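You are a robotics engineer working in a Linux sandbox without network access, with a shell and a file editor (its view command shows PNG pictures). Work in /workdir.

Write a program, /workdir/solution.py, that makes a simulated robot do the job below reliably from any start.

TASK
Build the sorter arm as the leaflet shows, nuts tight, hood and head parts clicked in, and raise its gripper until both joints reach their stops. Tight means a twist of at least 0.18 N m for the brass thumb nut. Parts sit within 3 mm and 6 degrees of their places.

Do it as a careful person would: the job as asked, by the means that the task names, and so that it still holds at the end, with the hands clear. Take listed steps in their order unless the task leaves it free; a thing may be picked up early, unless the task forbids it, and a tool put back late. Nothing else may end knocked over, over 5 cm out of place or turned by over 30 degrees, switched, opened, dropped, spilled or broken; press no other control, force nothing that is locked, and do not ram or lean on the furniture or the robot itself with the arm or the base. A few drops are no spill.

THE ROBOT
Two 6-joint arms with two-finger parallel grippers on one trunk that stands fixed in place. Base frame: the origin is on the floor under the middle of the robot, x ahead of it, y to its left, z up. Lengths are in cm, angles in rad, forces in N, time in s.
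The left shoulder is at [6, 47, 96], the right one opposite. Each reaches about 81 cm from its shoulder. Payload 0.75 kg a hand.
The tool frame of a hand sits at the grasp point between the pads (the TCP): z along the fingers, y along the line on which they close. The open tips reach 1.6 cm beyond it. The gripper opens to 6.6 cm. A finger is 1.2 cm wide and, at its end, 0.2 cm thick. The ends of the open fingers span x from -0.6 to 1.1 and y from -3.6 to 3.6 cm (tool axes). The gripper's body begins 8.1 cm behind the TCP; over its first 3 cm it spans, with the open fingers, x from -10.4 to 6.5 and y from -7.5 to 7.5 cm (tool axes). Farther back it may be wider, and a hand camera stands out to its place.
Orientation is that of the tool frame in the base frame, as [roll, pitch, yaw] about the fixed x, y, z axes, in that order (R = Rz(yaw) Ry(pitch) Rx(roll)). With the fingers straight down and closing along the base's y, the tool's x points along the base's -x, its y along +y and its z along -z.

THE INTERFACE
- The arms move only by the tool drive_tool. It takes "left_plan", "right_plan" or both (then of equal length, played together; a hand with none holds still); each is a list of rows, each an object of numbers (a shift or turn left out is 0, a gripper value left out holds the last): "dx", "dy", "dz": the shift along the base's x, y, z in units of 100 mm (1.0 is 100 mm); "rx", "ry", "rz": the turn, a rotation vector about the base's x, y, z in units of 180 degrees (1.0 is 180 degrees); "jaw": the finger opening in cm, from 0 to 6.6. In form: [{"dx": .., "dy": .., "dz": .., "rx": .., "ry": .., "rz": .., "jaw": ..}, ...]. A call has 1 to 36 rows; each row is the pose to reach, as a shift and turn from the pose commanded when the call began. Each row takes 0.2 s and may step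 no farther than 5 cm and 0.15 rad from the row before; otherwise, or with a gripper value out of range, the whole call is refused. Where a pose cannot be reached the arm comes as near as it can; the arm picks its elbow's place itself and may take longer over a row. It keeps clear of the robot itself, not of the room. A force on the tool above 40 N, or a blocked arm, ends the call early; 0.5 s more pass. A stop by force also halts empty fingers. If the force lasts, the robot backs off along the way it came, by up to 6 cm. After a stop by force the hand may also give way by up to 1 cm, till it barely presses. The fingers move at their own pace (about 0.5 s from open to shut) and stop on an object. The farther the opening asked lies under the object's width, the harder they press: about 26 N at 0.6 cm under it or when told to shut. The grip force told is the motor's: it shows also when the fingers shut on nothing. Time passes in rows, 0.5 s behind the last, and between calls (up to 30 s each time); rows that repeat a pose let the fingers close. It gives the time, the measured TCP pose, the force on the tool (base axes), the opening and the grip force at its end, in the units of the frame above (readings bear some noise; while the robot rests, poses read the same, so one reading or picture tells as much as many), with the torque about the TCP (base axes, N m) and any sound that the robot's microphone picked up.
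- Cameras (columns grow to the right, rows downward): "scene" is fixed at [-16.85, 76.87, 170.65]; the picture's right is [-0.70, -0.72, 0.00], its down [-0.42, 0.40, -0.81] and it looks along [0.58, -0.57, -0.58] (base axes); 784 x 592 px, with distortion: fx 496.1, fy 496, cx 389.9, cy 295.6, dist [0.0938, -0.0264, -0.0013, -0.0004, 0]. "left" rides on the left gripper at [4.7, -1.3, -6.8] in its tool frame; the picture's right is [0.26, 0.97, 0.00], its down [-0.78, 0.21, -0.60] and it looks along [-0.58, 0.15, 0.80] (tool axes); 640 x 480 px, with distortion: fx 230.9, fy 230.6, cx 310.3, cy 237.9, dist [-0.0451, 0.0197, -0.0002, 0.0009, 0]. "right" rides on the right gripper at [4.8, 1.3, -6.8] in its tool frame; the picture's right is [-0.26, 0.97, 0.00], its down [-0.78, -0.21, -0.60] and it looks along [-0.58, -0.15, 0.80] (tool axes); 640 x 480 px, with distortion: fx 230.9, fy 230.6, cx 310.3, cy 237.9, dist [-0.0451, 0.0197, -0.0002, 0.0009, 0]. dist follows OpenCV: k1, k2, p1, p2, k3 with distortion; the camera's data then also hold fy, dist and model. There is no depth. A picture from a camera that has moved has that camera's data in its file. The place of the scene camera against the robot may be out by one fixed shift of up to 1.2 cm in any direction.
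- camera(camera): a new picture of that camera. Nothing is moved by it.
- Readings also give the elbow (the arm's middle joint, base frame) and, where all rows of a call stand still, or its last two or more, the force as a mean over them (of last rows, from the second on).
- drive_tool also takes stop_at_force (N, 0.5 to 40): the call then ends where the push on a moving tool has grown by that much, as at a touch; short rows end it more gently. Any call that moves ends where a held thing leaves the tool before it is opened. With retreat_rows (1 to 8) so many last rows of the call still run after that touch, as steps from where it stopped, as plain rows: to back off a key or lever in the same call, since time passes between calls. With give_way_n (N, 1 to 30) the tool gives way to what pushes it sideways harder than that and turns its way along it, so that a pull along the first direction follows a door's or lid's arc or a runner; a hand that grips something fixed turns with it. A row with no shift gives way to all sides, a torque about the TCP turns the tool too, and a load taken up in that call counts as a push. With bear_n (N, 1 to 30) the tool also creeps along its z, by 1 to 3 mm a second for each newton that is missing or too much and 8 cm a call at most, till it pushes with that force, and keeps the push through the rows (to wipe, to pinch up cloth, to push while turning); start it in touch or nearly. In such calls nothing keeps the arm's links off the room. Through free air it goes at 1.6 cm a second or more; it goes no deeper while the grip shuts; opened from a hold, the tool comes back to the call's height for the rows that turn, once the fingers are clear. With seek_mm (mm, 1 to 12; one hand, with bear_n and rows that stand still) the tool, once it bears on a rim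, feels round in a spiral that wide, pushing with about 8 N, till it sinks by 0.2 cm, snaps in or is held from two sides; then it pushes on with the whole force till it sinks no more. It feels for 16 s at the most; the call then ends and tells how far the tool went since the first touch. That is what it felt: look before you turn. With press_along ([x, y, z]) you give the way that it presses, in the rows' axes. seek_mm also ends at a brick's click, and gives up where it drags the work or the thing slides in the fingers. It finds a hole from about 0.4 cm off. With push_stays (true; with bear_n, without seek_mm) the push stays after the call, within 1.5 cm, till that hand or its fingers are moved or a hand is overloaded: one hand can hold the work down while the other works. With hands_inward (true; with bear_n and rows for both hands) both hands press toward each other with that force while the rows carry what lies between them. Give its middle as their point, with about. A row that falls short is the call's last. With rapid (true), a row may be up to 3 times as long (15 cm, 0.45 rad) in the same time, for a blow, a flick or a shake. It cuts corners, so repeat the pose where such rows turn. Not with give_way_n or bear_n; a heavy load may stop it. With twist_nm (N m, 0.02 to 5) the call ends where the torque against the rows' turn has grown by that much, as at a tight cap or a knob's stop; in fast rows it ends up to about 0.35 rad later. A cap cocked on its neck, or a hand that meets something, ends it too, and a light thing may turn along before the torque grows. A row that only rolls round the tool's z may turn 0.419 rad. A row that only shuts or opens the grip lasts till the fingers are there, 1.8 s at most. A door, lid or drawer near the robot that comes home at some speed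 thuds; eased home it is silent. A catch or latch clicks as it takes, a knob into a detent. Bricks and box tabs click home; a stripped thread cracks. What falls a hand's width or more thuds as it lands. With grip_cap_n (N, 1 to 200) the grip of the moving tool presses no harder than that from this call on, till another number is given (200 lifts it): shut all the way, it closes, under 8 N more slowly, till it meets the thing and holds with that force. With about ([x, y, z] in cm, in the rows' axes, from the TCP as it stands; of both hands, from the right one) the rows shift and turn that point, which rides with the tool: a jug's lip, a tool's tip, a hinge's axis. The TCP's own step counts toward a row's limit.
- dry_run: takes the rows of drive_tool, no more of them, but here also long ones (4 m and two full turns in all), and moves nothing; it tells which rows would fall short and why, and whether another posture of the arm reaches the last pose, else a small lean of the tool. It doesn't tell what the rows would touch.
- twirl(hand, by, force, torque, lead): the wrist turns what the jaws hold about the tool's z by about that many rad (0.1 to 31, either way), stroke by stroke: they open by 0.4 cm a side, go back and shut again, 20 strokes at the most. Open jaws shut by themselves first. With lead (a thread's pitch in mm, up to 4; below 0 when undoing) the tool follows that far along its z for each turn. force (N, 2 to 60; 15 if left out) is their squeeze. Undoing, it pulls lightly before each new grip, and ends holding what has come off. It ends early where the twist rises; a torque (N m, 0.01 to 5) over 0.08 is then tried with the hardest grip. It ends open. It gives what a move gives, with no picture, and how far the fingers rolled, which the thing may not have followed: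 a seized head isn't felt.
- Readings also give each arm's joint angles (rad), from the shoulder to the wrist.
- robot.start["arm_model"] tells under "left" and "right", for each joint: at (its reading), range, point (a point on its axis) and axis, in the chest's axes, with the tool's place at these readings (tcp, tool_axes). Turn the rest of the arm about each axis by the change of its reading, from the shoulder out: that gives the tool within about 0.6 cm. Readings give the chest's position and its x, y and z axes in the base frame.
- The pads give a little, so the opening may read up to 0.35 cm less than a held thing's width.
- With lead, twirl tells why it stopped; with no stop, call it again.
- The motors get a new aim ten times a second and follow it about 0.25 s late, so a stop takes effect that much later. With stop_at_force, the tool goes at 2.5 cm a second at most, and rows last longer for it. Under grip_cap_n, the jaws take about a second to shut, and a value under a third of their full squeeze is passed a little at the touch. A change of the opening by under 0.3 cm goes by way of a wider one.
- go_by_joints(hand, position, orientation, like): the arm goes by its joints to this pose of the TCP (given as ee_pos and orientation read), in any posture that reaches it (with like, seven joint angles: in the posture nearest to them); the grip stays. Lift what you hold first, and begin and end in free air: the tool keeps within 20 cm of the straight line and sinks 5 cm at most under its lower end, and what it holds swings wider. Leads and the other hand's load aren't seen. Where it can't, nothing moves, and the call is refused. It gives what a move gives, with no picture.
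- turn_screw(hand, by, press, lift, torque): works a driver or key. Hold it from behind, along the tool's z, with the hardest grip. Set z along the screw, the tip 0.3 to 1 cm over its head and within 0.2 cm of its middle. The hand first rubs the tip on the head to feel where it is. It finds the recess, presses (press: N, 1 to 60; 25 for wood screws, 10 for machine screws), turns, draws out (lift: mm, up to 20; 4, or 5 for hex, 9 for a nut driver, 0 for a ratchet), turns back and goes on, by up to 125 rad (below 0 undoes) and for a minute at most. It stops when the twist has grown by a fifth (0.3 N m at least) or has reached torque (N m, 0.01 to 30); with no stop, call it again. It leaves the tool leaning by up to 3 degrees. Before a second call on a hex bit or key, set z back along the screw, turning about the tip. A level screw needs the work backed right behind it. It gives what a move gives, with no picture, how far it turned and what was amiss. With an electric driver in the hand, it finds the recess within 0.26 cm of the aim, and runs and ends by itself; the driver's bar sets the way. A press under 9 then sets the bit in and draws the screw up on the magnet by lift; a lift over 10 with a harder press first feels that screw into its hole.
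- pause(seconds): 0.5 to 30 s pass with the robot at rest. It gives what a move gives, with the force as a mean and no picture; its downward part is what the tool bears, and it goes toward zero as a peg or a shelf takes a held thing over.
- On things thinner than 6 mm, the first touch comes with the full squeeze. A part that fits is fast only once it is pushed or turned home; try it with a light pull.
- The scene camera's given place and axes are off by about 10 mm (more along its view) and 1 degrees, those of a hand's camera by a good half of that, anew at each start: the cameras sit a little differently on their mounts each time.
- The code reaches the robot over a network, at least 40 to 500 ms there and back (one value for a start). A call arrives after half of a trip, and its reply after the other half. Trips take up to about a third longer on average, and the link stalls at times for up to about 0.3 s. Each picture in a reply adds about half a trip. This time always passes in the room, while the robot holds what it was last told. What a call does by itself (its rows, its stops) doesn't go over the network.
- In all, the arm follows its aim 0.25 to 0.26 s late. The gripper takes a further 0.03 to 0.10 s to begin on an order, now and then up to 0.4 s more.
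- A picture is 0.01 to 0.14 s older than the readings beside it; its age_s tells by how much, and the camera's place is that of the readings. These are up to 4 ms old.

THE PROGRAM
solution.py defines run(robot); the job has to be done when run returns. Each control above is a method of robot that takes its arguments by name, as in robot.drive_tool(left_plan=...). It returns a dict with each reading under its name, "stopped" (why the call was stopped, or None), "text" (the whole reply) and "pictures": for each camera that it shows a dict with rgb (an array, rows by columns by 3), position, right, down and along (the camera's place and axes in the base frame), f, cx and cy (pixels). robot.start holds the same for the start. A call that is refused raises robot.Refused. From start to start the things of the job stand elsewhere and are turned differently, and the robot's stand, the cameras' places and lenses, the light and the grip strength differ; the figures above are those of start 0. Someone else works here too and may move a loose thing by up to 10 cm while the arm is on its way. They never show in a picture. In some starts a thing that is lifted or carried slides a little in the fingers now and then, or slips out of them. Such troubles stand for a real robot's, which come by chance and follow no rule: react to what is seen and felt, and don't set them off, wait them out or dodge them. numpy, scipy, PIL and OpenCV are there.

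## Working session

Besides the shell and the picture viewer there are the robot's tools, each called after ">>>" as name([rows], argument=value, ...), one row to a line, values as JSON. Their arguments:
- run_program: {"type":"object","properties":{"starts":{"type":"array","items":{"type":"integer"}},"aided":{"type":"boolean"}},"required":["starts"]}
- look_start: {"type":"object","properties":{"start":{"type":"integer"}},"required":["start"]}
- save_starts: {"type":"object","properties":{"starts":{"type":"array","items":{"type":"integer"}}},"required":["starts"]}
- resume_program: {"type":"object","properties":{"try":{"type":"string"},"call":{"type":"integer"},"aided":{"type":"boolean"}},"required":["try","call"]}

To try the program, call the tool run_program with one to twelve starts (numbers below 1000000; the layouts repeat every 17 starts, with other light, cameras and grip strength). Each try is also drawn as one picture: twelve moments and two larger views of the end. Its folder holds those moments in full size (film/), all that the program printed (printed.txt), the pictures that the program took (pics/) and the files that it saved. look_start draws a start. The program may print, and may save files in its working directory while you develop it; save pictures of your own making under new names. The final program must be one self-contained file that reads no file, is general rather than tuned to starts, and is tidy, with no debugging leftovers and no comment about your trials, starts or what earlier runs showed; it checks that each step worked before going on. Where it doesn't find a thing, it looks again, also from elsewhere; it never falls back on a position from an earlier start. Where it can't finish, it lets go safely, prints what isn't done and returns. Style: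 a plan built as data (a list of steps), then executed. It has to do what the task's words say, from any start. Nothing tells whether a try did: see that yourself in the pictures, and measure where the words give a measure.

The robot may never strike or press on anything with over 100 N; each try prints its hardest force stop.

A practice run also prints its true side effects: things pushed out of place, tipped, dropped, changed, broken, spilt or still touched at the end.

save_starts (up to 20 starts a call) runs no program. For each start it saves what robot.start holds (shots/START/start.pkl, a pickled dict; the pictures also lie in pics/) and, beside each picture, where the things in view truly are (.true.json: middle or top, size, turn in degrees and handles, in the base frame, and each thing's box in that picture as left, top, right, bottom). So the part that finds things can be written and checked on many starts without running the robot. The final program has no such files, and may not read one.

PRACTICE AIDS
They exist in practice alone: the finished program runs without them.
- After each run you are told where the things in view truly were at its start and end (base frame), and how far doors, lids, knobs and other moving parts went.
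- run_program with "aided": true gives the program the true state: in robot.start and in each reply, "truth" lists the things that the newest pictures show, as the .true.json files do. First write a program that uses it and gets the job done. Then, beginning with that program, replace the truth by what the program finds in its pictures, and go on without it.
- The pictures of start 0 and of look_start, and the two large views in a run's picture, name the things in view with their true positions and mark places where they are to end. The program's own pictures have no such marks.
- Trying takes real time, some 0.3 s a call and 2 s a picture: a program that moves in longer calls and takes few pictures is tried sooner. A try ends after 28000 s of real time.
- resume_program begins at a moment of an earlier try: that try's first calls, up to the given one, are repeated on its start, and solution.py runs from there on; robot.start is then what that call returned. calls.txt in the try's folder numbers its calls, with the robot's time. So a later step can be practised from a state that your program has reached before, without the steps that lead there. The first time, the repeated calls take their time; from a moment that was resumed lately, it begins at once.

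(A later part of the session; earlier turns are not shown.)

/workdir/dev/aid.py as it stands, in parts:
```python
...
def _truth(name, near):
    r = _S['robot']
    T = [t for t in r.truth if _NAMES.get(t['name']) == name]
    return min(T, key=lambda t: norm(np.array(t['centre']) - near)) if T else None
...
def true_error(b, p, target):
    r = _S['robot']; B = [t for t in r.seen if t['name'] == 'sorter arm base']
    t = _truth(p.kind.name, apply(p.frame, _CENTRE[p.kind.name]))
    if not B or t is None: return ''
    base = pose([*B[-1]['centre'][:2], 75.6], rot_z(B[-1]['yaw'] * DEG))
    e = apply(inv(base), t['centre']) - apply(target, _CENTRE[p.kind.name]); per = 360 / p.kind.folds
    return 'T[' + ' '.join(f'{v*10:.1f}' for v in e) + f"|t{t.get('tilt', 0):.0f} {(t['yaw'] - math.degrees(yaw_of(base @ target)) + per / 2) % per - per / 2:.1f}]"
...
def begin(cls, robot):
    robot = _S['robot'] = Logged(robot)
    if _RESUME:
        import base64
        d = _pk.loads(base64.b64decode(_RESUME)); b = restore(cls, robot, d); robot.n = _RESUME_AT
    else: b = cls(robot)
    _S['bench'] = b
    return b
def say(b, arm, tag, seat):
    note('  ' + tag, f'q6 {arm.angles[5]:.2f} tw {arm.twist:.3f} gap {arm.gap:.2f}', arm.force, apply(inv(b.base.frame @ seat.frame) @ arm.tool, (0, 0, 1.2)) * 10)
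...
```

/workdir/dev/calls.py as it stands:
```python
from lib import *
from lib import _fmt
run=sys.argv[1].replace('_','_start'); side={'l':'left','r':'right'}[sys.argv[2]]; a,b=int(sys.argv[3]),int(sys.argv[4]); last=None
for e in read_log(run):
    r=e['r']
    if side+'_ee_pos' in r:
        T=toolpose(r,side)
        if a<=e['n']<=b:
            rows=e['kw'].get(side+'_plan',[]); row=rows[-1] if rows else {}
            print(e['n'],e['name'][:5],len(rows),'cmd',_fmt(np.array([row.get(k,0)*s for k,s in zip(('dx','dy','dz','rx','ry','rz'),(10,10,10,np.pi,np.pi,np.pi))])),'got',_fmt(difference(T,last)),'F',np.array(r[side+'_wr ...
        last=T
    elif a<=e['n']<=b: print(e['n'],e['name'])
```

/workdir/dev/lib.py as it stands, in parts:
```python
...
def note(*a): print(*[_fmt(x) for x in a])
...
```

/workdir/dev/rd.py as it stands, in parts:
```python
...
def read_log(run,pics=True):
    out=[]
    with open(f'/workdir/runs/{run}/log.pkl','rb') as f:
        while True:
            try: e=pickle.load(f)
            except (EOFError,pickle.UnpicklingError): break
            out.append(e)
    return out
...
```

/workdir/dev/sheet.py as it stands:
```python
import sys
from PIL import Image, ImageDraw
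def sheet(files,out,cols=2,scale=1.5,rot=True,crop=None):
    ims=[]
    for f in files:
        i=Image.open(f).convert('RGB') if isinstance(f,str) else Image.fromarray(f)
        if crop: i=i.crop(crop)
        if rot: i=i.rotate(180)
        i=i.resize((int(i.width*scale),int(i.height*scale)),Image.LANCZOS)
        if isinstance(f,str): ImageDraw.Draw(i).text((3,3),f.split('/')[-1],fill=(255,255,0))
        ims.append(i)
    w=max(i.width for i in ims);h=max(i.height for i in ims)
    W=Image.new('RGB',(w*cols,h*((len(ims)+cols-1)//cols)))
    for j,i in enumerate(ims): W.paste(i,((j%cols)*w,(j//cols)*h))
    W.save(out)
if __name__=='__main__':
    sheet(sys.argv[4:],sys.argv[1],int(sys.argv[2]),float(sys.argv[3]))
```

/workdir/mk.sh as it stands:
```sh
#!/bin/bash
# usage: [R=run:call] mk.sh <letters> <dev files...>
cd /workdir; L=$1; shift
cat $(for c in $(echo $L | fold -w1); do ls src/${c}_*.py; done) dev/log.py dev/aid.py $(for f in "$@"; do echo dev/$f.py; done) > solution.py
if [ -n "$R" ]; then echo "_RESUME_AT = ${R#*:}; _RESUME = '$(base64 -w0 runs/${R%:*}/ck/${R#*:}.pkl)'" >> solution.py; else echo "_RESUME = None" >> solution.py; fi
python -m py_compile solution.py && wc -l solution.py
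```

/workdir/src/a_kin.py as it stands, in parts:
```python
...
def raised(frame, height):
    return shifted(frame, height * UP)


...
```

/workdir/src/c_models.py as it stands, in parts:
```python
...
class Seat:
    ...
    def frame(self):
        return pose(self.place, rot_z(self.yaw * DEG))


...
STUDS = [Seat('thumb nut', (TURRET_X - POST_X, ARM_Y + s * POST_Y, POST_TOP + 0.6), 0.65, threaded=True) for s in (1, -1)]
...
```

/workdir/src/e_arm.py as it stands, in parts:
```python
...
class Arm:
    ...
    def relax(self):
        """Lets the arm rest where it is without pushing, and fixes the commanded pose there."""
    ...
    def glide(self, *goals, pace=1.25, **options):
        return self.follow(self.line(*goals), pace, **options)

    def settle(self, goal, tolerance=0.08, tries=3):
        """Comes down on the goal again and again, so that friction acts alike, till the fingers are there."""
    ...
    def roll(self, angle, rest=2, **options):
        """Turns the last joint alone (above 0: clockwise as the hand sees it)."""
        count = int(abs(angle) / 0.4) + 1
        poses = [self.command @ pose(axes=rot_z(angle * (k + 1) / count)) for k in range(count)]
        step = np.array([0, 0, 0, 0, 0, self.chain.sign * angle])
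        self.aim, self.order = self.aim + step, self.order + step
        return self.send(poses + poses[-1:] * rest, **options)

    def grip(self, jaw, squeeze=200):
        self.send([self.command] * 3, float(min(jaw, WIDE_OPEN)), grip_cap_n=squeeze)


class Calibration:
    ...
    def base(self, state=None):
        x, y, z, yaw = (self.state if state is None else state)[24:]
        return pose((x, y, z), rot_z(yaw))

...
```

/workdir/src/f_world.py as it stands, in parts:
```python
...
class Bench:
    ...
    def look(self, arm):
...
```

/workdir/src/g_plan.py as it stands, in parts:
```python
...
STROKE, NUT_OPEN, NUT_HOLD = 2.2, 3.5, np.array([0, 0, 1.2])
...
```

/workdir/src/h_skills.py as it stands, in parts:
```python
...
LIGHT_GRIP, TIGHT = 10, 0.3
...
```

View /workdir/v/a.png

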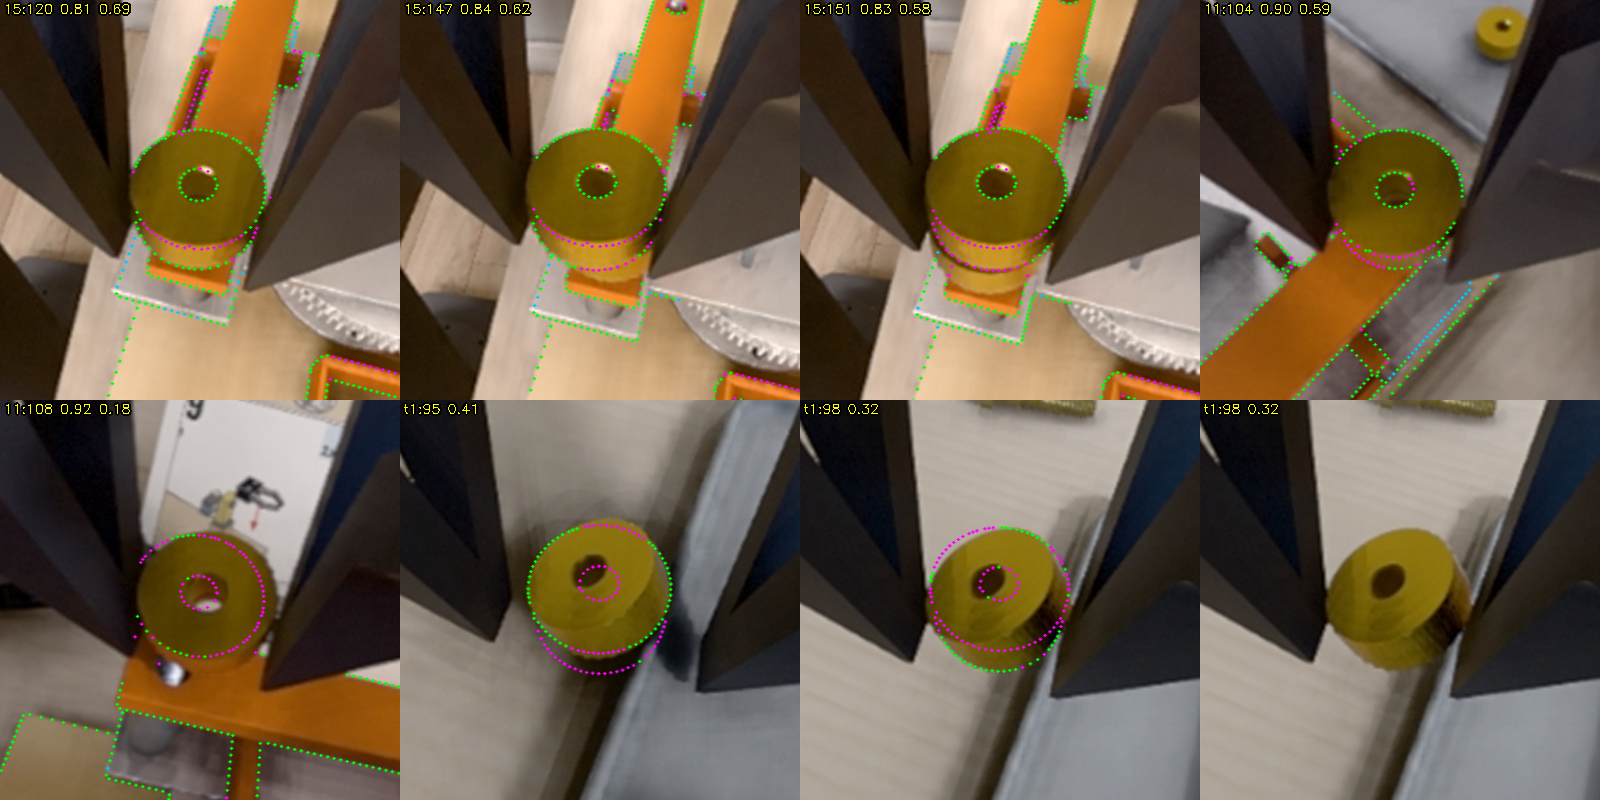

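```bash
cd /workdir/dev; python calls.py 019_15 l 116 126; python calls.py 019_11 l 100 110; cat lib.py; grep -l . ../shots/*/pics/*true.json | head -3; ls ../shots | tr '\n' ' '
```

```text
116 drive 7 cmd [-0.9 0.3 0.1|-1.0 -0.1 -0.3] got [-0.7 0.0 -1.0|-0.6 0.1 0.1] F [-1.3  2.   0. ] g 2.47  
117 camera
118 drive 3 cmd [0.8 -1.7 9.9|-2.6 -0.9 0.1] got [-0.7 0.1 -6.6|-1.2 -0.2 -0.0] F [ 2.5 -6.3  0.2] g 2.47  
119 drive 5 cmd [-0.8 2.0 -23.5|1.8 0.7 0.0] got [0.1 -0.1 -0.2|-0.3 -0.1 0.0] F [-2.6  6.5  7.9] g 2.47  
120 camera
121 go_by 0 cmd [0.0 0.0 0.0|0.0 0.0 0.0] got [-0.2 0.2 0.2|0.1 0.1 -0.1] F [-2.1  3.6 -9.1] g 2.47 {'hand': 'left', 'position': [27.28321263277698, -8.110390088783335, 90.02845026086726], 'like': [1.18, 0.857, 0.0, 0.822, 0.084, 1.353, 2.595], 'orientation': [-3.133958540009904, -0.16723701274693603, -1.7119541901906503]} 
122 drive 3 cmd [0.0 0.0 0.0|0.0 0.0 0.0] got [0.4 -0.9 1.6|-0.3 -0.2 -0.1] F [-1.1  2.4 -1.3] g 2.36 {'grip_cap_n': 10} 
123 drive 8 cmd [0.0 0.0 0.0|-2.0 -20.9 -124.3] got [-20.8 -3.1 -2.0|-3.3 -11.4 -95.7] F [ 1.5 -3.9  0.3] g 1.04 {'twist_nm': 0.1} stopped in row 6 (left hand): the held thing left the tool; the commanded pose is now the measured one
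124 go_by 0 cmd [0.0 0.0 0.0|0.0 0.0 0.0] got [1.6 0.6 0.4|0.1 -0.0 -0.0] F [ 0.2 -2.7 -0.5] g 0.03 {'hand': 'left', 'position': [25.213851215337698, -8.495016784418924, 89.99759472893268], 'like': [1.213, 0.855, 0.0, 0.824, 0.093, 1.368, 0.939], 'orientation': [-2.9838975651780273, 0.00474878462972117, 2.8830416261507756]} 
125 drive 19 cmd [7.6 319.3 156.7|5.3 -14.0 15.9] got [9.8 313.9 170.1|4.7 -14.6 15.5] F [ 2.  -2.6  1.8] g 6.63  
126 camera
100 drive 7 cmd [-0.8 -0.3 -0.1|-0.1 0.1 -0.1] got [-0.5 0.1 1.3|-0.0 0.1 -0.2] F [ 0.9 -1.2  0.5] g 2.45  
101 drive 7 cmd [-0.6 -0.4 -0.7|-0.0 0.0 0.0] got [-1.3 -0.2 0.0|-0.0 -0.1 0.2] F [ 0.  -0.9  1.2] g 2.45  
102 camera
103 drive 3 cmd [0.0 -0.8 -10.7|-0.4 0.0 0.0] got [0.4 -0.5 -9.4|-0.5 0.2 -0.3] F [ 1.1 -0.8  9.8] g 2.45  
104 camera
105 go_by 0 cmd [0.0 0.0 0.0|0.0 0.0 0.0] got [-0.3 0.0 0.3|0.0 0.0 -0.0] F [-0.8  0.  -1. ] g 2.45 {'hand': 'left', 'position': [58.6336647037013, 14.62166715094925, 89.75881142286133], 'like': [0.508, 0.927, 0.0, 0.71, 0.129, 1.312, 2.599], 'orientation': [3.1415768989603574, -0.26010022313121617, -1.0338822903065044]} 
106 drive 3 cmd [0.0 0.0 0.0|0.0 0.0 0.0] got [0.0 -0.4 0.4|0.0 0.0 0.0] F [-4.2  1.7 -1. ] g 2.52 {'grip_cap_n': 10} 
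107 drive 8 cmd [0.0 0.0 0.0|16.6 -27.9 -121.8] got [0.7 -1.1 3.0|13.1 -25.6 -122.6] F [ 2.8 -1.3  0.4] g 2.52 {'twist_nm': 0.1} 
108 camera
109 go_by 0 cmd [0.0 0.0 0.0|0.0 0.0 0.0] got [0.7 -0.6 6.0|-0.1 -0.2 -0.1] F [-5.   2.5 -1.4] g 2.52 {'hand': 'left', 'position': [58.663405750836645, 14.4770380296141, 90.13267879360532], 'like': [0.508, 0.929, 0.0, 0.698, 0.133, 1.323, 0.403], 'orientation': [-2.924687818101442, 0.1540425222458841, 3.0681784193781123]} 
110 drive 3 cmd [0.0 0.0 0.0|0.0 0.0 0.0] got [-0.1 0.1 0.1|0.0 0.0 0.0] F [-0.9 -0.3 -0.9] g 3.2 {'grip_cap_n': 200} 
import sys,pickle,glob,time,json
sys.path.insert(0,'/workdir/dev')
def _load(*names):
    for n in names:
        f=glob.glob(f'/workdir/src/{n}_*.py')[0]
        exec(compile(open(f).read(),f,'exec'),globals())
import os
_load(*[n for n in os.environ.get('MODS','abcdefghi') if glob.glob(f'/workdir/src/{n}_*.py')])
from rd import read_log, rgb as withrgb
from sheet import sheet
from plot import panel, grid
np.set_printoptions(precision=2,suppress=True,linewidth=200)
def campose(p):
    u,_,vt=np.linalg.svd(np.array([p['right'],p['down'],p['along']],float).T); return pose(p['position'],u@vt)
def toolpose(r,side): return pose(r[side+'_ee_pos'],Rotation.from_euler('xyz',r[side+'_orientation']).as_matrix())
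def overlay(pic,items,k=3,crop=None,pad=25,size=None,raw=None,turn=True):
    """items: (points in the camera frame, colours)"""
    im=np.clip(pic.rgb if raw is None else raw,0,255).astype('u1')
    px=[pic.pixels(ideal_of(p)) for p,c in items]
    if crop is None: crop=(0,0,640,480)
    elif isinstance(crop,str):
        a=px[0] if len(px[0]) else np.array([[320,200]]); lo=a.min(0)-pad;hi=a.max(0)+pad
        if size: m=(lo+hi)/2;h=(hi-lo).max()/2;lo=m-h;hi=m+h
        crop=(*lo,*hi)
    if size: k=size/(crop[2]-crop[0])
    M=np.array([[k,0,-k*crop[0]],[0,k,-k*crop[1]]],float)
    im=cv2.warpAffine(im,M,(int(round((crop[2]-crop[0])*k)),int(round((crop[3]-crop[1])*k))),flags=cv2.INTER_CUBIC)
    for a,(p,c) in zip(px,items):
        c=np.broadcast_to(c,(len(a),3))
        for q,cc in zip(a,c): cv2.circle(im,(int((q[0]-crop[0])*k*16),int((q[1]-crop[1])*k*16)),int(16*(1.0 if k<3 else 1.3)),tuple(int(v) for v in cc),-1,cv2.LINE_AA,4)
    return im[::-1,::-1].copy() if turn else im
def fitdots(f):
    if not hasattr(f,'agree') or len(f.agree)!=len(f.outline.points): return (np.zeros((0,3)),(0,0,0))
    return (apply(f.frame,f.outline.points),np.where((f.agree>0.2)[:,None],(0,255,0),np.where((f.outline.telling>0)[:,None],(255,0,255),(0,200,255))))
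def label(im,t):
    for i,s in enumerate(t.split('\n')):
        cv2.putText(im,s,(3,13+14*i),0,0.45,(0,0,0),3);cv2.putText(im,s,(3,13+14*i),0,0.45,(255,255,0),1)
    return im
def bundle(make,par,free,views,iters=6,reaches=None,psig=0.5,verbose=True):
    """views: dicts pic, frame (solid in the camera), others(callable or list), sig; fits the free parameters and all the frames"""
    names=list(free); p0=np.array([par[n] for n in names])
    for it in range(iters):
        reach=(reaches or [4,4,3,3,2,2,2,2,2,2])[it]
        S=Solid(make(par)); dC=[]
        for n in names:
            q=dict(par);q[n]+=1e-3; dC.append((np.concatenate([np.r_[p[1],p[2]] for p in make(q)])-S.corners)/1e-3)
        dC=np.array(dC); K=len(names); A=np.eye(K)/psig**2; b=(p0-np.array([par[n] for n in names]))/psig**2; back=[]; rs=[]
        for v in views:
            pic=v['pic']; o=Outline(pic,S,v['frame'],v.get('others',()),2.5)
            if len(o.points)<10: back.append(None); continue
            off,q=o.measure(pic,v['frame'],reach)
            if 'mask' in v: q=q*v['mask'](o)
            P=apply(v['frame'],o.points); al=(ideal_of(P)*o.normal).sum(1); rate=np.c_[o.normal,-al]*(pic.focal/P[:,2:])
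            c=P.mean(0); Jv=np.c_[rate,np.cross(P-c,rate)]; e=S.edges[o.edge]
            dP=dC[:,e[:,0]]*(1-o.share)[:,None]+dC[:,e[:,1]]*o.share[:,None]
            Jp=np.einsum('knj,nj->nk',dP,rate@v['frame'][:3,:3])
            w=q/(1+(off/(0.4*reach))**2)**2; rs.append(off[q>0.3])
            H=(Jv.T*w)@Jv+np.diag(1/np.array(v.get('sig',[1,1,1,.1,.1,.1]))**2); B=(Jv.T*w)@Jp; g=(Jv.T*w)@off; Hi=np.linalg.inv(H)
            A+=(Jp.T*w)@Jp-B.T@Hi@B; b+=(Jp.T*w)@off-B.T@Hi@g; back.append((Hi,B,g,c))
        d=np.linalg.solve(A,b)
        for n,x in zip(names,d): par[n]+=x
        for v,k in zip(views,back):
            if k is None: continue
            s=k[0]@(k[2]-k[1]@d); v['frame']=nudged(pose(k[3]),s)@pose(-k[3])@v['frame']
        if verbose: print('it',it,'median |r|',np.median(abs(np.concatenate(rs))).round(3),len(np.concatenate(rs)))
    sd=np.sqrt(np.diag(np.linalg.inv(A)))
    print('  '.join(f'{n}={par[n]:.2f}'+(f'(~{s:.2f})' if s>0.03 else '') for n,s in zip(names,sd)))
    return par
def joints(r,side): return np.array(r[side+'_joint angles'])[[0,1,3,4,5,6]]
def chain(side): return Chain([6,47 if side=='left' else -47,96],-1 if side=='left' else 1)
def truebase(r):
    b=[t for t in r['truth'] if t['name']=='sorter arm base'][0]
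    return pose([*b['centre'][:2],75.6],rot_z(b['yaw']*DEG))
def shots_of(L):
    """yields (entry, side, picture data, last readings)"""
    last=None
    for e in L:
        if 'left_finger_gap' in e['r']: last=e['r']
        if e['name']=='camera':
            s=e['kw']['camera']; yield e,s,withrgb(e['r']['pictures'][s]),last
NAMES={'large servo':'large servo','servo strap':'strap','turret servo':'turret servo','servo board':'servo board','battery pack':'battery','brass thumb nut':'thumb nut','board hood':'hood','wrist servo':'wrist servo','wrist camera':'wrist camera','claw gripper':'claw'}
CENTRE={'large servo':(0,.35,1.25),'strap':(0,0,.3),'thumb nut':(0,0,.7),'turret servo':(0,0,3),'wrist servo':(0,0,1.6),'servo board':(0,0,.8),'battery':(0,0,1),'hood':(0,0,1.5),'wrist camera':(.3,0,2.2),'claw':(2.3,0,1.1)}
def truth_parts(things):
    return [(NAMES[t['name']],pose(t['centre'],rot_z(t['yaw']*DEG))@pose(-np.array(CENTRE[NAMES[t['name']]])),t.get('tilt',0)) for t in things if t['name'] in NAMES]
def layout(n):
    lay=pickle.load(open('/workdir/dev/layouts.pkl','rb'))
    if n%17 in lay: return lay[n%17]
    out=[]
    for c in ('scene','left','right'):
        for t in json.load(open(f'/workdir/shots/{n%17}/pics/000_{c}.true.json'))['things']:
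            if not any(u['name']==t['name'] and norm(np.subtract(u['centre'],t['centre']))<0.5 for u in out): out.append(t)
    return out
class Replay:
    def __init__(s,L): s.start=L[0]['r']; s.next=None
    def camera(s,camera): return s.next
def replay_survey(run):
    L=read_log(run); R=Replay(L); b=Bench(R); views=[]; known=False
    for e in L[1:]:
        if e['name']!='camera':
            for a in b.arms: a.take(e['r'])
            continue
        s=e['kw']['camera']; a=b.arms[s=='right']; withrgb(e['r']['pictures'][s]); R.next=e['r']; v=b.look(a)
        if e['tag']=='first':
            a.mount=inv(fit_mount(v).frame); f=(known and b.sight_base(v)) or b.search_base(v); known=known or bool(f)
        else: f=b.sight_base(v)
        v.fit=f; views.append(v)
    return b,views
exec(open('/workdir/dev/log.py').read()); exec(open('/workdir/dev/aid.py').read())
def note(*a): print(*[_fmt(x) for x in a])
def mark(*a): pass
def keep(*a): pass
class Dummy:
    def __init__(s): s.start={}; s.truth=[]; s.seen=[]; s.n=0
def load(run,n=None):
    if n is None: n=max(int(os.path.basename(f)[:-4]) for f in glob.glob(f'/workdir/runs/{run}/ck/*.pkl'))
    _S['robot']=r=Dummy(); return restore(Worker,r,pickle.load(open(f'/workdir/runs/{run}/ck/{n}.pkl','rb')))
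@functools.lru_cache(None)
def picfiles(run):
    calls=[e['n'] for e in read_log(run) if e['name']=='camera']
    files=sorted(glob.glob(f'/workdir/runs/{run}/pics/*.png'),key=lambda f:int(os.path.basename(f).split('_')[0]))
    files=[f for f in files if not os.path.basename(f).startswith('000')]
    return dict(zip(calls[::-1],files[::-1]))
def picdata(run,n):
    f=picfiles(run)[n]
    d=json.load(open(f[:-4]+'.json')); d['rgb']=cv2.imread(f)[...,::-1].copy(); return d
def read_fits(run):
    out=[]
    with open(f'/workdir/runs/{run}/fits.pkl','rb') as f:
        while True:
            try: out.append(pickle.load(f))
            except (EOFError,pickle.UnpicklingError): return out
def offset(run): return 0
def at_look(run,n):
    _S['robot']=r=Dummy(); b=restore(Worker,r,pickle.load(open(f'/workdir/runs/{run}/ck/{n}.look','rb'))); r.n=n
    side=picfiles(run)[n].split('_')[-1][:-4]; arm=b.arms[side=='right']
    return b,View(arm,picdata(run,n),b.tints[side])
../shots/0/pics/000_left.true.json
../shots/0/pics/000_right.true.json
../shots/0/pics/000_scene.true.json
0 1 10 11 12 13 14 15 16 2 3 4 5 6 7 8 9 
```

```bash
cd /workdir; ls runs | tr '\n' ' '; echo; for r in runs/01[4-8]_*; do echo "== $r"; grep -n -B2 -A4 -E "first|start" $r/notes.txt 2>/dev/null | cut -c1-170 | head -14; done | head -150
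```

```text
002_start1 003_start0 004_start16 005_start16 006_start16 007_start16 007_start4 008_start16 008_start4 009_start17 009_start18 009_start19 009_start20 009_start21 009_start22 009_start23 009_start24 009_start25 010_start16 010_start20 010_start21 011_start16 011_start21 011_start24 012_start16 012_start21 012_start24 013_start16 013_start21 013_start24 014_start16 015_start1 015_start16 015_start5 016_start16 017_start1 017_start11 017_start16 018_start15 019_start1 019_start11 019_start15 019_start16 
== runs/014_start16
1:233 start q6 0.861 lag 0.007 tw 0.019 gap 2.49 [-2.60 2.50 14.80] [0.00 0.00 0.00] 33.30
2-234 roll0 q6 0.499 lag 0.408 tw 0.059 gap 2.43 [-1.30 0.60 5.50] [0.92 -0.94 1.05] 33.20
3-235 roll0 q6 -0.276 lag 0.397 tw 0.036 gap 2.43 [1.70 -2.00 4.60] [0.22 -1.36 0.75] 33.10
4-236 roll0 q6 -1.065 lag 0.372 tw 0.008 gap 2.42 [0.20 -1.90 -1.60] [-0.50 -1.16 0.50] 33.50
5-237 roll0 q6 -1.830 lag 0.370 tw 0.043 gap 2.43 [1.10 -1.40 -2.00] [-0.88 -0.56 0.36] 32.90
== runs/015_start1
40-100 MARK 5 on
41-100 joints [np.float64(0.43), np.float64(0.77), np.float64(1.01), np.float64(0.14), np.float64(1.16), np.float64(2.45)]
42:100 start q6 2.446 lag 0.004 tw -0.027 gap 2.47 [-6.20 3.60 12.40] [0.32 -0.01 13.74] 26.60
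43-102    ! stopped in row 10 (left hand): the held thing left the tool; the commanded pose is now the measured one
44-102 roll0 q6 -0.479 lag 0.000 tw -0.010 gap 0.00 [-1.30 2.20 5.20] [-8.31 -2.77 -0.28] 1.50
45-104 back q6 2.199 lag -0.001 tw -0.232 gap 3.42 [-8.30 -2.90 5.10] [26.39 -22.19 10.03] 0.10
46-105  nut 0.63 None [-1.7 -9.0 5.0|-0.5 0.5 1.2] T[-346.5 -62.2 -102.5|t22 4.0]
--
157-248 MARK 6 on
158-248 joints [np.float64(0.61), np.float64(0.63), np.float64(1.28), np.float64(-0.07), np.float64(1.27), np.float64(2.15)]
159:248 start q6 2.152 lag 0.001 tw 0.007 gap 2.64 [0.20 -0.50 0.70] [7.69 -0.11 4.32] 7.50
160-250 roll0 q6 -2.225 lag -0.025 tw -0.010 gap 2.64 [-3.30 1.10 0.20] [6.94 -3.79 -1.55] 8.10
161-252 back q6 2.195 lag -0.005 tw 0.007 gap 3.43 [-3.40 1.70 0.20] [5.15 -2.84 -0.84] 0.00
162-253  nut None None [1.2 -0.4 -6.7|-0.2 0.2 0.3] T[15.7 -52.1 -99.5|t54 -4.0]
== runs/015_start16
44-111 MARK 5 on
45-111 joints [np.float64(0.61), np.float64(0.45), np.float64(1.55), np.float64(0.04), np.float64(1.12), np.float64(2.25)]
46:111 start q6 2.247 lag 0.009 tw 0.035 gap 2.42 [-0.60 -0.10 10.00] [3.98 0.39 13.37] 32.70
47-113 roll0 q6 -2.216 lag -0.016 tw 0.017 gap 2.44 [-5.90 1.40 1.80] [3.18 -8.75 6.27] 11.20
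48-115 back q6 2.187 lag -0.013 tw -0.043 gap 3.26 [-11.20 -1.80 0.20] [22.27 -25.19 2.89] 0.00
49-116  nut 0.84 None [2.3 -1.7 5.2|-0.0 1.3 0.4] T[-61.0 -3.2 -104.5|t0 1.0]
50-117 moved q6 2.194 lag -0.003 tw -0.024 gap 3.16 [-15.00 0.00 -0.10] [22.26 -26.20 3.09] 0.10
--
158-251 MARK 6 on
159-251 joints [np.float64(0.71), np.float64(0.27), np.float64(1.84), np.float64(-0.01), np.float64(1.04), np.float64(2.28)]
160:251 start q6 2.277 lag 0.001 tw -0.001 gap 2.49 [-0.70 -0.70 5.60] [-3.11 1.10 10.82] 8.20
161-253 roll0 q6 -2.201 lag -0.001 tw 0.011 gap 2.49 [-1.30 3.20 4.50] [-0.13 6.15 9.60] 8.30
162-255    !  heard=thud
163-255 back q6 2.194 lag -0.006 tw -0.020 gap 3.40 [1.20 -1.20 0.20] [-2.92 -1.74 4.79] 0.00
== runs/015_start5
== runs/016_start16
1:0 start 0.00 [37.04 19.26 100.24] [730, 212, 1487, -1, 1458, 726] 0.01
2-1 anchored 0.80 [37.03 19.23 100.24] [729, 212, 1487, 2, 1458, 727] 0.02
3-1 .2, -0.8, 0.1] / right_torque: [0.0, 0.02, -0.01] / right_finger_gap: 6.59 / right_gripper_force: 0.2 / right_joint angles: [0.929, 0.391, 0.0, 1.127, -0.002, 1.641, 
4-3 there 4.60 [39.91 30.07 108.07] [464, 67, 1419, -2, 1654, 466] -0.00
5-3 [0.5 -0.4 -0.6|-0.0 0.1 -0.1]
== runs/017_start1
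34-90 MARK 4 on
35-90 joints [0.44, 0.8, 0.96, 0.11, 1.22, 2.47] ["left joints allow a turn about the tool's z of: [5.411, -0.524]"]
36:90 start q6 2.466 lag 0.000 tw 0.051 gap 2.44 [-9.40 4.60 5.00] [-0.98 -1.21 14.58] 26.90
37-91 roll0 q6 -2.190 lag 0.010 tw 0.045 gap 2.41 [-2.50 1.80 -2.70] [-0.44 -0.64 7.95] 27.00
38-94 back q6 2.204 lag 0.004 tw -0.001 gap 3.52 [2.90 -1.70 0.30] [0.10 0.14 11.59] 0.10
39-95  nut 0.58 0.68 [0.1 -0.3 5.2|0.0 -0.0 0.1] T[-0.0 -0.2 5.5|t0 -1.0]
40-97 moved q6 2.203 lag 0.001 tw 0.010 gap 3.52 [-2.80 1.50 -0.80] [0.34 -0.31 13.07] 0.00
== runs/017_start11
35-96 MARK 4 on
36-96 joints [0.49, 0.86, 0.84, 0.18, 1.2, 2.57] ["left joints allow a turn about the tool's z of: [5.585, -0.349]"]
37:96 start q6 2.568 lag 0.003 tw 0.042 gap 2.42 [-5.10 2.60 8.90] [1.32 0.41 13.40] 33.20
38-97 roll0 q6 -2.152 lag 0.048 tw 0.453 gap 2.71 [-11.10 5.90 7.80] [3.56 -4.03 4.07] 32.60
39-100 back q6 0.497 lag -0.003 tw -0.051 gap 3.47 [-1.50 1.70 -1.30] [3.02 -0.05 6.91] 0.20
40-101  nut 0.39 0.67 [-0.0 0.9 4.9|-0.0 0.0 0.0] T[0.0 -0.2 5.5|t0 -1.0]
41-104 moved q6 0.499 lag 0.001 tw 0.005 gap 3.47 [-2.90 0.70 -0.70] [-1.15 1.36 14.05] 0.00
--
75-152 MARK 5 on
76-152 joints [0.66, 0.64, 1.22, 0.03, 1.26, 2.25] ["left joints allow a turn about the tool's z of: [5.236, -0.698]"]
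77:152 start q6 2.248 lag 0.000 tw 0.004 gap 2.48 [-1.00 1.30 10.40] [0.76 0.69 10.68] 33.00
78-153 roll0 q6 -2.196 lag 0.004 tw 0.022 gap 2.44 [-0.60 0.60 2.80] [0.44 0.76 9.60] 33.60
79-156 back q6 2.199 lag -0.001 tw -0.029 gap 3.57 [1.80 -0.80 -0.80] [-1.81 2.42 10.79] 0.10
80-157  nut 0.63 0.64 [-0.0 0.1 5.0|0.0 0.1 -0.1] T[1.0 0.2 5.5|t0 -1.0]
== runs/017_start16
34-93 MARK 4 on
35-93 joints [0.58, 0.44, 1.58, 0.1, 1.09, 2.18] ["left joints allow a turn about the tool's z of: [5.236, -0.873]"]
36:93 start q6 2.182 lag -0.005 tw 0.041 gap 2.41 [-1.80 2.10 5.20] [0.20 0.26 11.44] 32.50
37-94 roll0 q6 -2.190 lag 0.010 tw 0.028 gap 2.39 [1.70 -0.10 2.60] [0.02 -0.59 8.16] 33.00
38-97 back q6 2.195 lag -0.005 tw -0.033 gap 3.50 [1.50 -0.90 -0.10] [0.28 1.70 10.16] 0.10
39-98  nut 0.85 0.58 [0.4 0.0 5.3|0.0 0.1 -0.1] T[1.0 -0.2 5.5|t0 -4.0]
40-100 moved q6 2.206 lag 0.002 tw 0.023 gap 3.50 [-1.00 0.30 -0.30] [0.42 0.14 13.01] 0.10
--
95-179 MARK 5 on
96-179 joints [0.81, 0.22, 1.91, -0.02, 1.05, 2.47] ["left joints allow a turn about the tool's z of: [5.411, -0.524]"]
97:179 start q6 2.466 lag -0.000 tw 0.034 gap 2.39 [-3.30 3.10 7.40] [-1.12 -0.78 13.19] 32.80
98-180 roll0 q6 -2.184 lag 0.016 tw 0.057 gap 2.40 [-2.10 3.20 5.30] [-0.04 -2.11 11.32] 32.80
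99-183 back q6 2.197 lag -0.003 tw 0.010 gap 3.52 [0.10 1.30 -1.10] [-1.32 -0.59 11.87] 0.10
100-184  nut 0.69 0.61 [-0.1 0.2 4.5|-0.1 0.2 0.2] T[1.0 -0.8 5.5|t0 -1.0]
== runs/018_start15
```

```bash
cd /workdir; cp runs/019_start11/ck/104.look runs/019_start11/ck/104.pkl; sed -n 100,108p runs/019_start11/calls.txt | cut -c1-150
cat > dev/n1.py <<'EOF'


def run(robot):
    b = begin(Worker, robot); arm = b.arms[0]; seat = STUDS[0]; nut = arm.held
    top = raised(seat.frame, seat.entry - 0.1)
    def see(tag):
        b.look(arm); nut.frame = b.base.frame @ top; say(b, arm, tag, seat); note('     ', true_error(b, nut, seat.frame))
    see('start')
    arm.relax(); see('relaxed')
    arm.grip(NUT_OPEN); see('open')
    for k in range(7):
        arm.grip(0.0, LIGHT_GRIP); see('shut')
        here = arm.tool
        arm.glide(raised(here, -0.35), pace=0.6, free=False); see('pressed')
        arm.roll(0.6); see('rolled')
        arm.glide(raised(arm.tool, 0.6), pace=0.6, free=False); see('pulled')
        arm.glide(raised(arm.tool, -0.6), pace=0.6, free=False); see('back')
        arm.relax(); arm.grip(NUT_OPEN); see('open')
        arm.roll(-0.6); arm.settle(here); arm.relax()
EOF
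R=019_start11:104 ./mk.sh abcdefghi n1
```

```text
100 181.3 s drive_tool
101 183.4 s drive_tool
102 183.5 s camera
103 184.9 s drive_tool
104 185.1 s camera
105 186.1 s go_by_joints
106 187.3 s drive_tool
107 189.6 s drive_tool
108 189.7 s camera
2166 solution.py
```

>>> resume_program(try="019_start11", call=104, aided=true)

```text
start 11: the program ran to its end; ended at 323 s after 129 calls; force stops 0; side effects: none; picture: runs/020_start11/film.png
truly, at the start (base frame, cm): sorter arm base middle [51.5, 1.1, 81.4], turned -90.0 degrees; large servo middle [46.7, 41.7, 76.6], turned -90.0 degrees; servo strap middle [54.1, 39.5, 76.5], turned -90.0 degrees; large servo middle [45.9, 32.0, 76.6], turned 166.0 degrees; servo strap middle [59.1, 39.5, 76.5], turned -90.0 degrees; turret servo middle [47.5, -21.8, 78.4], turned -90.0 degrees; servo board middle [56.5, -24.0, 77.0], turned -91.0 degrees; battery pack middle [44.3, -31.0, 76.4], turned -91.0 degrees; brass thumb nut middle [53.1, 27.5, 76.1], turned -90.0 degrees; brass thumb nut middle [49.4, 53.8, 75.7], turned 68.0 degrees; board hood middle [49.7, -55.6, 76.5], turned -102.0 degrees; wrist servo middle [55.3, -34.0, 77.0], turned 104.0 degrees; wrist camera middle [56.9, -50.9, 77.2], turned 104.0 degrees; forearm middle [52.5, -6.8, 87.8], turned to -0.0 degrees (shut 0.0, open 25.0); upper arm middle [52.5, 5.2, 89.7], turned to -0.0 degrees (shut 0.0, open 30.0); grey servo tray middle [51.5, 35.5, 75.6], turned -90.0 degrees
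truly, at the end (base frame, cm): sorter arm base middle [51.6, 1.1, 81.4], turned -90.0 degrees; large servo middle [46.7, 41.7, 76.6], turned -90.0 degrees; servo strap middle [58.4, 9.8, 85.1], turned -90.0 degrees; large servo middle [45.9, 32.0, 76.6], turned 166.0 degrees; servo strap middle [46.9, 9.8, 85.1], turned 89.0 degrees; turret servo middle [47.5, -21.8, 78.4], turned -90.0 degrees; servo board middle [56.5, -24.0, 77.0], turned -91.0 degrees; battery pack middle [44.3, -31.0, 76.4], turned -91.0 degrees; brass thumb nut middle [53.1, 27.5, 76.1], turned -90.0 degrees; brass thumb nut middle [62.4, 12.4, 75.7], turned 22.0 degrees; board hood middle [49.7, -55.6, 76.5], turned -102.0 degrees; wrist servo middle [55.3, -34.0, 77.0], turned 104.0 degrees; wrist camera middle [56.9, -50.9, 77.2], turned 104.0 degrees; claw gripper middle [48.0, -40.1, 76.5], turned -91.0 degrees; upper arm middle [52.6, 5.2, 89.7], turned to -0.0 degrees (shut 0.0, open 30.0); vented controller lid middle [70.9, 22.8, 78.4], turned -61.0 degrees
truly, parts that move: forearm turns from 0 (shut) to 25 (open) degrees: -0 at the start, -0 to -0 on the way, -0 at the end; upper arm turns from 0 (shut) to 30 (open) degrees: -0 at the start, -0 to -0 on the way, -0 at the end
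```

```bash
cd /workdir; paste - - < <(grep -v '!' runs/020_start11/notes.txt) | cut -c1-170; grep '!' runs/020_start11/notes.txt
```

```text
105   start q6 2.60 tw 0.006 gap 2.45 [1.10 -0.80 9.80] [1.65 1.07 11.08]	105       T[1.0 -0.2 5.5|t0 -2.0]
107   relaxed q6 2.60 tw 0.011 gap 2.44 [-6.30 3.80 -2.90] [0.59 1.27 12.49]	107       T[1.0 0.8 7.5|t0 -2.0]
109   open q6 2.60 tw -0.024 gap 3.52 [2.80 -1.20 0.30] [2.75 1.53 13.90]	109       T[4.0 -0.2 6.5|t2 -2.0]
111   shut q6 2.60 tw -0.016 gap 2.47 [3.40 -2.00 -0.20] [3.79 0.34 11.77]	111       T[4.0 -1.2 6.5|t2 -2.0]
113   pressed q6 2.60 tw -0.040 gap 2.47 [-3.00 2.60 2.60] [5.29 1.06 10.36]	113       T[5.0 -0.2 5.5|t12 -4.0]
115   rolled q6 2.01 tw -0.008 gap 2.47 [-3.30 1.30 1.70] [7.19 -1.04 8.75]	115       T[7.0 -2.2 4.5|t19 4.0]
117   pulled q6 2.01 tw -0.035 gap 2.47 [0.80 -1.20 -2.00] [10.06 -1.07 17.25]	117       T[10.0 -2.2 13.5|t19 4.0]
119   back q6 2.01 tw -0.002 gap 2.47 [-6.60 3.70 -1.20] [13.35 -0.73 12.12]	119       T[13.0 -2.2 8.5|t19 4.0]
122   open q6 2.01 tw -0.019 gap 3.49 [2.00 -1.60 0.60] [13.66 -0.42 12.81]	122       T[12.0 -0.2 0.5|t9 4.0]
129   shut q6 2.60 tw -0.010 gap 0.03 [1.30 -1.00 0.10] [5.50 3.26 23.49]	129       T[12.0 7.8 0.5|t9 -2.0]
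131   pressed q6 2.60 tw -0.024 gap 0.03 [-3.00 1.40 -1.00] [6.40 5.18 27.21]	131       T[12.0 7.8 0.5|t9 -2.0]
133   rolled q6 2.00 tw 0.003 gap 0.03 [0.80 -0.80 -0.40] [7.17 6.19 29.93]	133       T[12.0 7.8 0.5|t9 -2.0]
135   pulled q6 2.01 tw 0.003 gap 0.03 [-4.40 3.30 -0.60] [8.85 9.05 48.57]	135       T[12.0 7.8 0.5|t9 -2.0]
137   back q6 2.01 tw -0.032 gap 0.03 [0.10 -0.50 -0.50] [10.49 11.61 53.01]	137       T[12.0 7.8 0.5|t9 -2.0]
140   open q6 2.01 tw -0.000 gap 3.50 [-2.90 0.70 -0.70] [12.45 14.39 67.37]	140       T[12.0 7.8 0.5|t9 -2.0]
147   shut q6 2.60 tw -0.011 gap 0.00 [1.20 -0.30 0.90] [6.52 5.02 28.83]	147       T[12.0 7.8 0.5|t9 -2.0]
149   pressed q6 2.60 tw 0.004 gap 0.00 [-3.50 2.10 4.90] [8.00 4.36 20.48]	149       T[12.0 7.8 0.5|t9 -2.0]
151   rolled q6 2.00 tw -0.004 gap 0.00 [-0.10 -0.30 4.50] [8.70 5.05 20.30]	151       T[12.0 7.8 0.5|t10 -3.0]
153   pulled q6 2.01 tw -0.018 gap 0.00 [-6.00 3.80 1.20] [9.80 4.14 20.44]	153       T[12.0 7.8 0.5|t9 -4.0]
155   back q6 2.00 tw -0.010 gap 0.00 [-2.60 2.50 10.80] [10.76 7.50 19.44]	155       T[12.0 8.8 -0.5|t12 -3.0]
158   open q6 2.00 tw 0.021 gap 3.49 [-0.50 0.60 0.30] [11.12 8.02 21.14]	158       T[27.0 39.8 -104.5|t180 2.0]
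165   shut q6 2.60 tw -0.025 gap 0.00 [2.20 0.20 1.40] [7.40 5.05 30.44]	165       T[27.0 39.8 -104.5|t180 2.0]
167   pressed q6 2.61 tw 0.037 gap 0.00 [-6.20 3.90 -1.30] [9.05 2.69 16.98]	167       T[27.0 39.8 -104.5|t180 2.0]
169   rolled q6 2.01 tw 0.015 gap 0.00 [2.90 -1.80 0.30] [8.77 3.55 13.61]	169       T[27.0 39.8 -104.5|t180 2.0]
171   pulled q6 2.02 tw 0.000 gap 0.00 [-6.10 3.30 -0.70] [10.59 1.97 13.98]	171       T[27.0 39.8 -104.5|t180 2.0]
173   back q6 2.02 tw -0.004 gap 0.00 [-4.20 3.30 3.70] [11.77 1.37 4.77]	173       T[27.0 39.8 -104.5|t180 2.0]
176   open q6 2.03 tw 0.008 gap 3.51 [-1.30 1.10 1.20] [13.93 2.36 6.90]	176       T[27.0 39.8 -104.5|t180 2.0]
183   shut q6 2.61 tw -0.008 gap 0.02 [1.30 -1.40 0.70] [8.26 5.23 25.55]	183       T[27.0 39.8 -104.5|t180 2.0]
185   pressed q6 2.61 tw -0.008 gap 0.02 [-2.20 1.40 0.60] [8.23 5.96 19.33]	185       T[27.0 39.8 -104.5|t180 2.0]
187   rolled q6 2.01 tw 0.018 gap 0.02 [-1.80 0.90 0.10] [8.63 7.29 16.04]	187       T[27.0 39.8 -104.5|t180 2.0]
189   pulled q6 2.01 tw 0.032 gap 0.02 [-6.00 3.40 -0.10] [8.66 7.00 16.90]	189       T[27.0 39.8 -104.5|t180 2.0]
191   back q6 2.01 tw 0.006 gap 0.02 [-1.30 -0.10 1.50] [8.14 6.01 5.07]	191       T[27.0 39.8 -104.5|t180 2.0]
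194   open q6 2.02 tw 0.016 gap 3.44 [5.60 -1.60 3.20] [7.13 9.93 7.39]	194       T[27.0 39.8 -104.5|t180 2.0]
201   shut q6 2.61 tw 0.029 gap 0.00 [1.00 -0.10 0.70] [8.46 5.98 28.86]	201       T[27.0 39.8 -104.5|t180 2.0]
203   pressed q6 2.61 tw 0.000 gap 0.00 [-6.40 3.00 -0.30] [8.54 6.14 24.15]	203       T[27.0 39.8 -104.5|t180 2.0]
205   rolled q6 2.01 tw 0.003 gap 0.00 [2.50 -0.30 0.70] [8.90 7.30 23.17]	205       T[27.0 39.8 -104.5|t180 2.0]
207   pulled q6 2.01 tw 0.009 gap 0.00 [-5.90 3.30 -0.20] [8.89 7.21 26.56]	207       T[27.0 39.8 -104.5|t180 2.0]
209   back q6 2.01 tw 0.040 gap 0.00 [-3.80 2.10 0.60] [8.72 6.03 16.52]	209       T[27.0 39.8 -104.5|t180 2.0]
212   open q6 2.01 tw 0.002 gap 3.49 [-0.60 0.10 0.30] [8.73 6.16 20.52]	212       T[27.0 39.8 -104.5|t180 2.0]
217   shut q6 2.60 tw -0.005 gap 0.00 [1.00 -0.90 1.30] [9.02 6.56 33.27]	217       T[27.0 39.8 -104.5|t180 2.0]
219   pressed q6 2.61 tw -0.023 gap 0.00 [-2.80 1.20 -0.70] [10.14 8.58 36.79]	219       T[27.0 39.8 -104.5|t180 2.0]
221   rolled q6 2.01 tw 0.005 gap 0.00 [-5.30 2.90 -0.80] [9.94 9.35 35.73]	221       T[27.0 39.8 -104.5|t180 2.0]
223   pulled q6 2.01 tw 0.033 gap 0.00 [-5.80 3.20 -1.30] [10.02 9.14 40.41]	223       T[27.0 39.8 -104.5|t180 2.0]
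225   back q6 2.01 tw 0.003 gap 0.00 [-1.10 0.60 0.70] [9.66 8.53 31.59]	225       T[27.0 39.8 -104.5|t180 2.0]
228   open q6 2.01 tw -0.014 gap 3.47 [-4.30 1.80 -1.10] [9.86 8.94 35.68]	228       T[27.0 39.8 -104.5|t180 2.0]
```

```bash
cd /workdir; cp runs/019_start15/ck/120.look runs/019_start15/ck/120.pkl; cd dev; python - <<'EOF'
from lib import *
for e in read_log('019_start15'):
    if 119<=e['n']<=124 and e['name']!='camera':
        r=e['r']; print(e['n'],r['t'],r['left_gripper_force'],r['left_finger_gap'],r['left_torque'],r['left_joint angles'])
EOF
cd ..; cat > dev/n2.py <<'EOF'


def run(robot):
    b = begin(Worker, robot); arm = b.arms[0]; seat = STUDS[0]; nut = arm.held
    top = raised(seat.frame, seat.entry - 0.1)
    def see(tag):
        b.look(arm); nut.frame = b.base.frame @ top; say(b, arm, tag, seat); note('     ', true_error(b, nut, seat.frame), arm.reply['left_gripper_force'], _truth('thumb nut', nut.frame[:3, 3])['yaw'])
    see('start')
    arm.relax(); see('relaxed')
    arm.grip(0.0, LIGHT_GRIP); see('shut')
    for k in range(7):
        arm.roll(0.3); see('rolled')
EOF
R=019_start15:120 ./mk.sh abcdefghi n2
```

```text
119 259.0 32.8 2.47 [0.21, 0.11, -0.03] [1.18, 0.857, 0.0, 0.822, 0.084, 1.353, 2.595]
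121 261.0 32.8 2.47 [-0.19, 0.06, 0.04] [1.18, 0.859, 0.0, 0.817, 0.084, 1.36, 2.594]
122 262.6 8.2 2.36 [-0.09, -0.01, -0.02] [1.18, 0.857, 0.0, 0.819, 0.084, 1.354, 2.592]
123 265.0 0.0 1.04 [0.08, 0.04, 0.0] [1.213, 0.855, 0.0, 0.824, 0.093, 1.368, 0.939]
124 266.1 16.3 0.03 [0.11, 0.02, 0.04] [1.21, 0.855, 0.0, 0.822, 0.093, 1.372, 0.935]
2159 solution.py
```

>>> resume_program(try="019_start15", call=120, aided=true)

```text
start 15: the program ran to its end; ended at 274 s after 19 calls; force stops 0; side effects: arm nut1 is still touched; picture: runs/021_start15/film.png
truly, at the start (base frame, cm): sorter arm base middle [35.4, 5.2, 81.4], turned 83.0 degrees; large servo middle [32.0, 41.6, 76.6], turned -112.0 degrees; servo strap middle [38.3, 43.6, 76.5], turned -89.0 degrees; large servo middle [28.5, 29.9, 76.6], turned 83.0 degrees; servo strap middle [43.3, 43.7, 76.5], turned -89.0 degrees; turret servo middle [35.4, -20.6, 78.4], turned -146.0 degrees; servo board middle [43.7, -20.3, 77.0], turned -52.0 degrees; battery pack middle [28.6, -47.9, 76.0], turned -33.0 degrees; brass thumb nut middle [33.7, 53.7, 75.9], turned -99.0 degrees; brass thumb nut middle [44.4, 29.7, 76.1], turned 41.0 degrees; board hood middle [42.3, -30.5, 76.9], turned -90.0 degrees; wrist servo middle [29.1, -23.2, 77.0], turned 134.0 degrees; wrist camera middle [35.9, -27.7, 77.6], turned -21.0 degrees; claw gripper middle [42.0, -45.0, 76.1], turned 14.0 degrees; forearm middle [35.4, 13.1, 87.8], turned to -0.0 degrees (shut 0.0, open 25.0); upper arm middle [33.9, 1.2, 89.7], turned to -0.0 degrees (shut 0.0, open 30.0)
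truly, at the end (base frame, cm): sorter arm base middle [35.3, 5.3, 81.4], turned 83.0 degrees; large servo middle [32.0, 41.6, 76.6], turned -112.0 degrees; servo strap middle [27.5, -2.6, 85.1], turned -97.0 degrees; large servo middle [28.5, 29.9, 76.6], turned 83.0 degrees; servo strap middle [39.0, -4.1, 85.1], turned -97.0 degrees; turret servo middle [35.4, -20.6, 78.4], turned -146.0 degrees; servo board middle [43.7, -20.3, 77.0], turned -52.0 degrees; battery pack middle [28.6, -47.9, 76.0], turned -33.0 degrees; brass thumb nut middle [27.4, -8.6, 87.3], turned 38.0 degrees; board hood middle [42.3, -30.5, 76.9], turned -90.0 degrees; wrist servo middle [29.1, -23.2, 77.0], turned 134.0 degrees; wrist camera middle [35.9, -27.7, 77.6], turned -21.0 degrees; claw gripper middle [42.0, -45.0, 76.1], turned 14.0 degrees; upper arm middle [33.8, 1.3, 89.7], turned to -0.0 degrees (shut 0.0, open 30.0); forearm middle [35.3, 13.2, 87.8], turned to -0.0 degrees (shut 0.0, open 25.0); cream head tray middle [36.5, -29.5, 75.6], turned -90.0 degrees
truly, parts that move: forearm turns from 0 (shut) to 25 (open) degrees: -0 at the start, -0 to -0 on the way, -0 at the end; upper arm turns from 0 (shut) to 30 (open) degrees: -0 at the start, -0 to -0 on the way, -0 at the end
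```

```bash
cd /workdir; paste - - < <(grep -v '!' runs/021_start15/notes.txt) | cut -c1-170; grep '!' runs/021_start15/notes.txt
```

```text
121   start q6 2.60 tw -0.008 gap 2.47 [-2.60 6.50 7.90] [-3.74 -0.01 14.13]	121       T[-3.1 -2.1 6.5|t3 -5.0] 32.80 158.00
123   relaxed q6 2.59 tw 0.008 gap 2.40 [1.40 -3.90 0.80] [-4.95 -1.48 15.74]	123       T[-3.1 -2.1 6.5|t3 -5.0] 33.20 158.00
125   shut q6 2.60 tw 0.011 gap 2.49 [-0.10 0.90 -0.90] [-4.48 -2.07 15.68]	125       T[-3.0 -3.1 7.5|t3 -5.0] 12.00 158.00
127   rolled q6 2.29 tw 0.011 gap 2.49 [2.70 -6.70 3.30] [-4.86 -2.13 15.47]	127       T[-3.0 -3.1 6.5|t4 -2.0] 11.40 141.00
129   rolled q6 2.00 tw 0.027 gap 2.49 [0.70 -2.30 0.10] [-4.10 -3.29 15.64]	129       T[-2.8 -5.1 7.5|t5 1.0] 11.00 124.00
131   rolled q6 1.70 tw 0.039 gap 2.49 [-0.70 1.60 -1.80] [-3.59 -2.53 17.26]	131       T[-2.8 -5.1 8.5|t6 4.0] 10.90 107.00
133   rolled q6 1.40 tw 0.009 gap 2.49 [0.50 -2.20 -1.80] [-4.27 -3.64 16.43]	133       T[-3.7 -5.2 7.5|t8 -3.0] 11.50 90.00
135   rolled q6 1.10 tw 0.012 gap 2.49 [-1.50 3.10 -1.20] [-4.71 -3.69 16.88]	135       T[-4.7 -5.4 8.5|t9 -1.0] 11.50 72.00
137   rolled q6 0.80 tw 0.010 gap 2.49 [-1.10 4.10 -0.70] [-6.20 -4.14 19.95]	137       T[-6.6 -6.6 11.5|t10 2.0] 11.70 55.00
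139   rolled q6 0.50 tw -0.020 gap 2.49 [-1.10 2.40 0.00] [-6.79 -4.53 19.91]	139       T[-7.6 -6.7 11.5|t11 -5.0] 11.30 38.00
```

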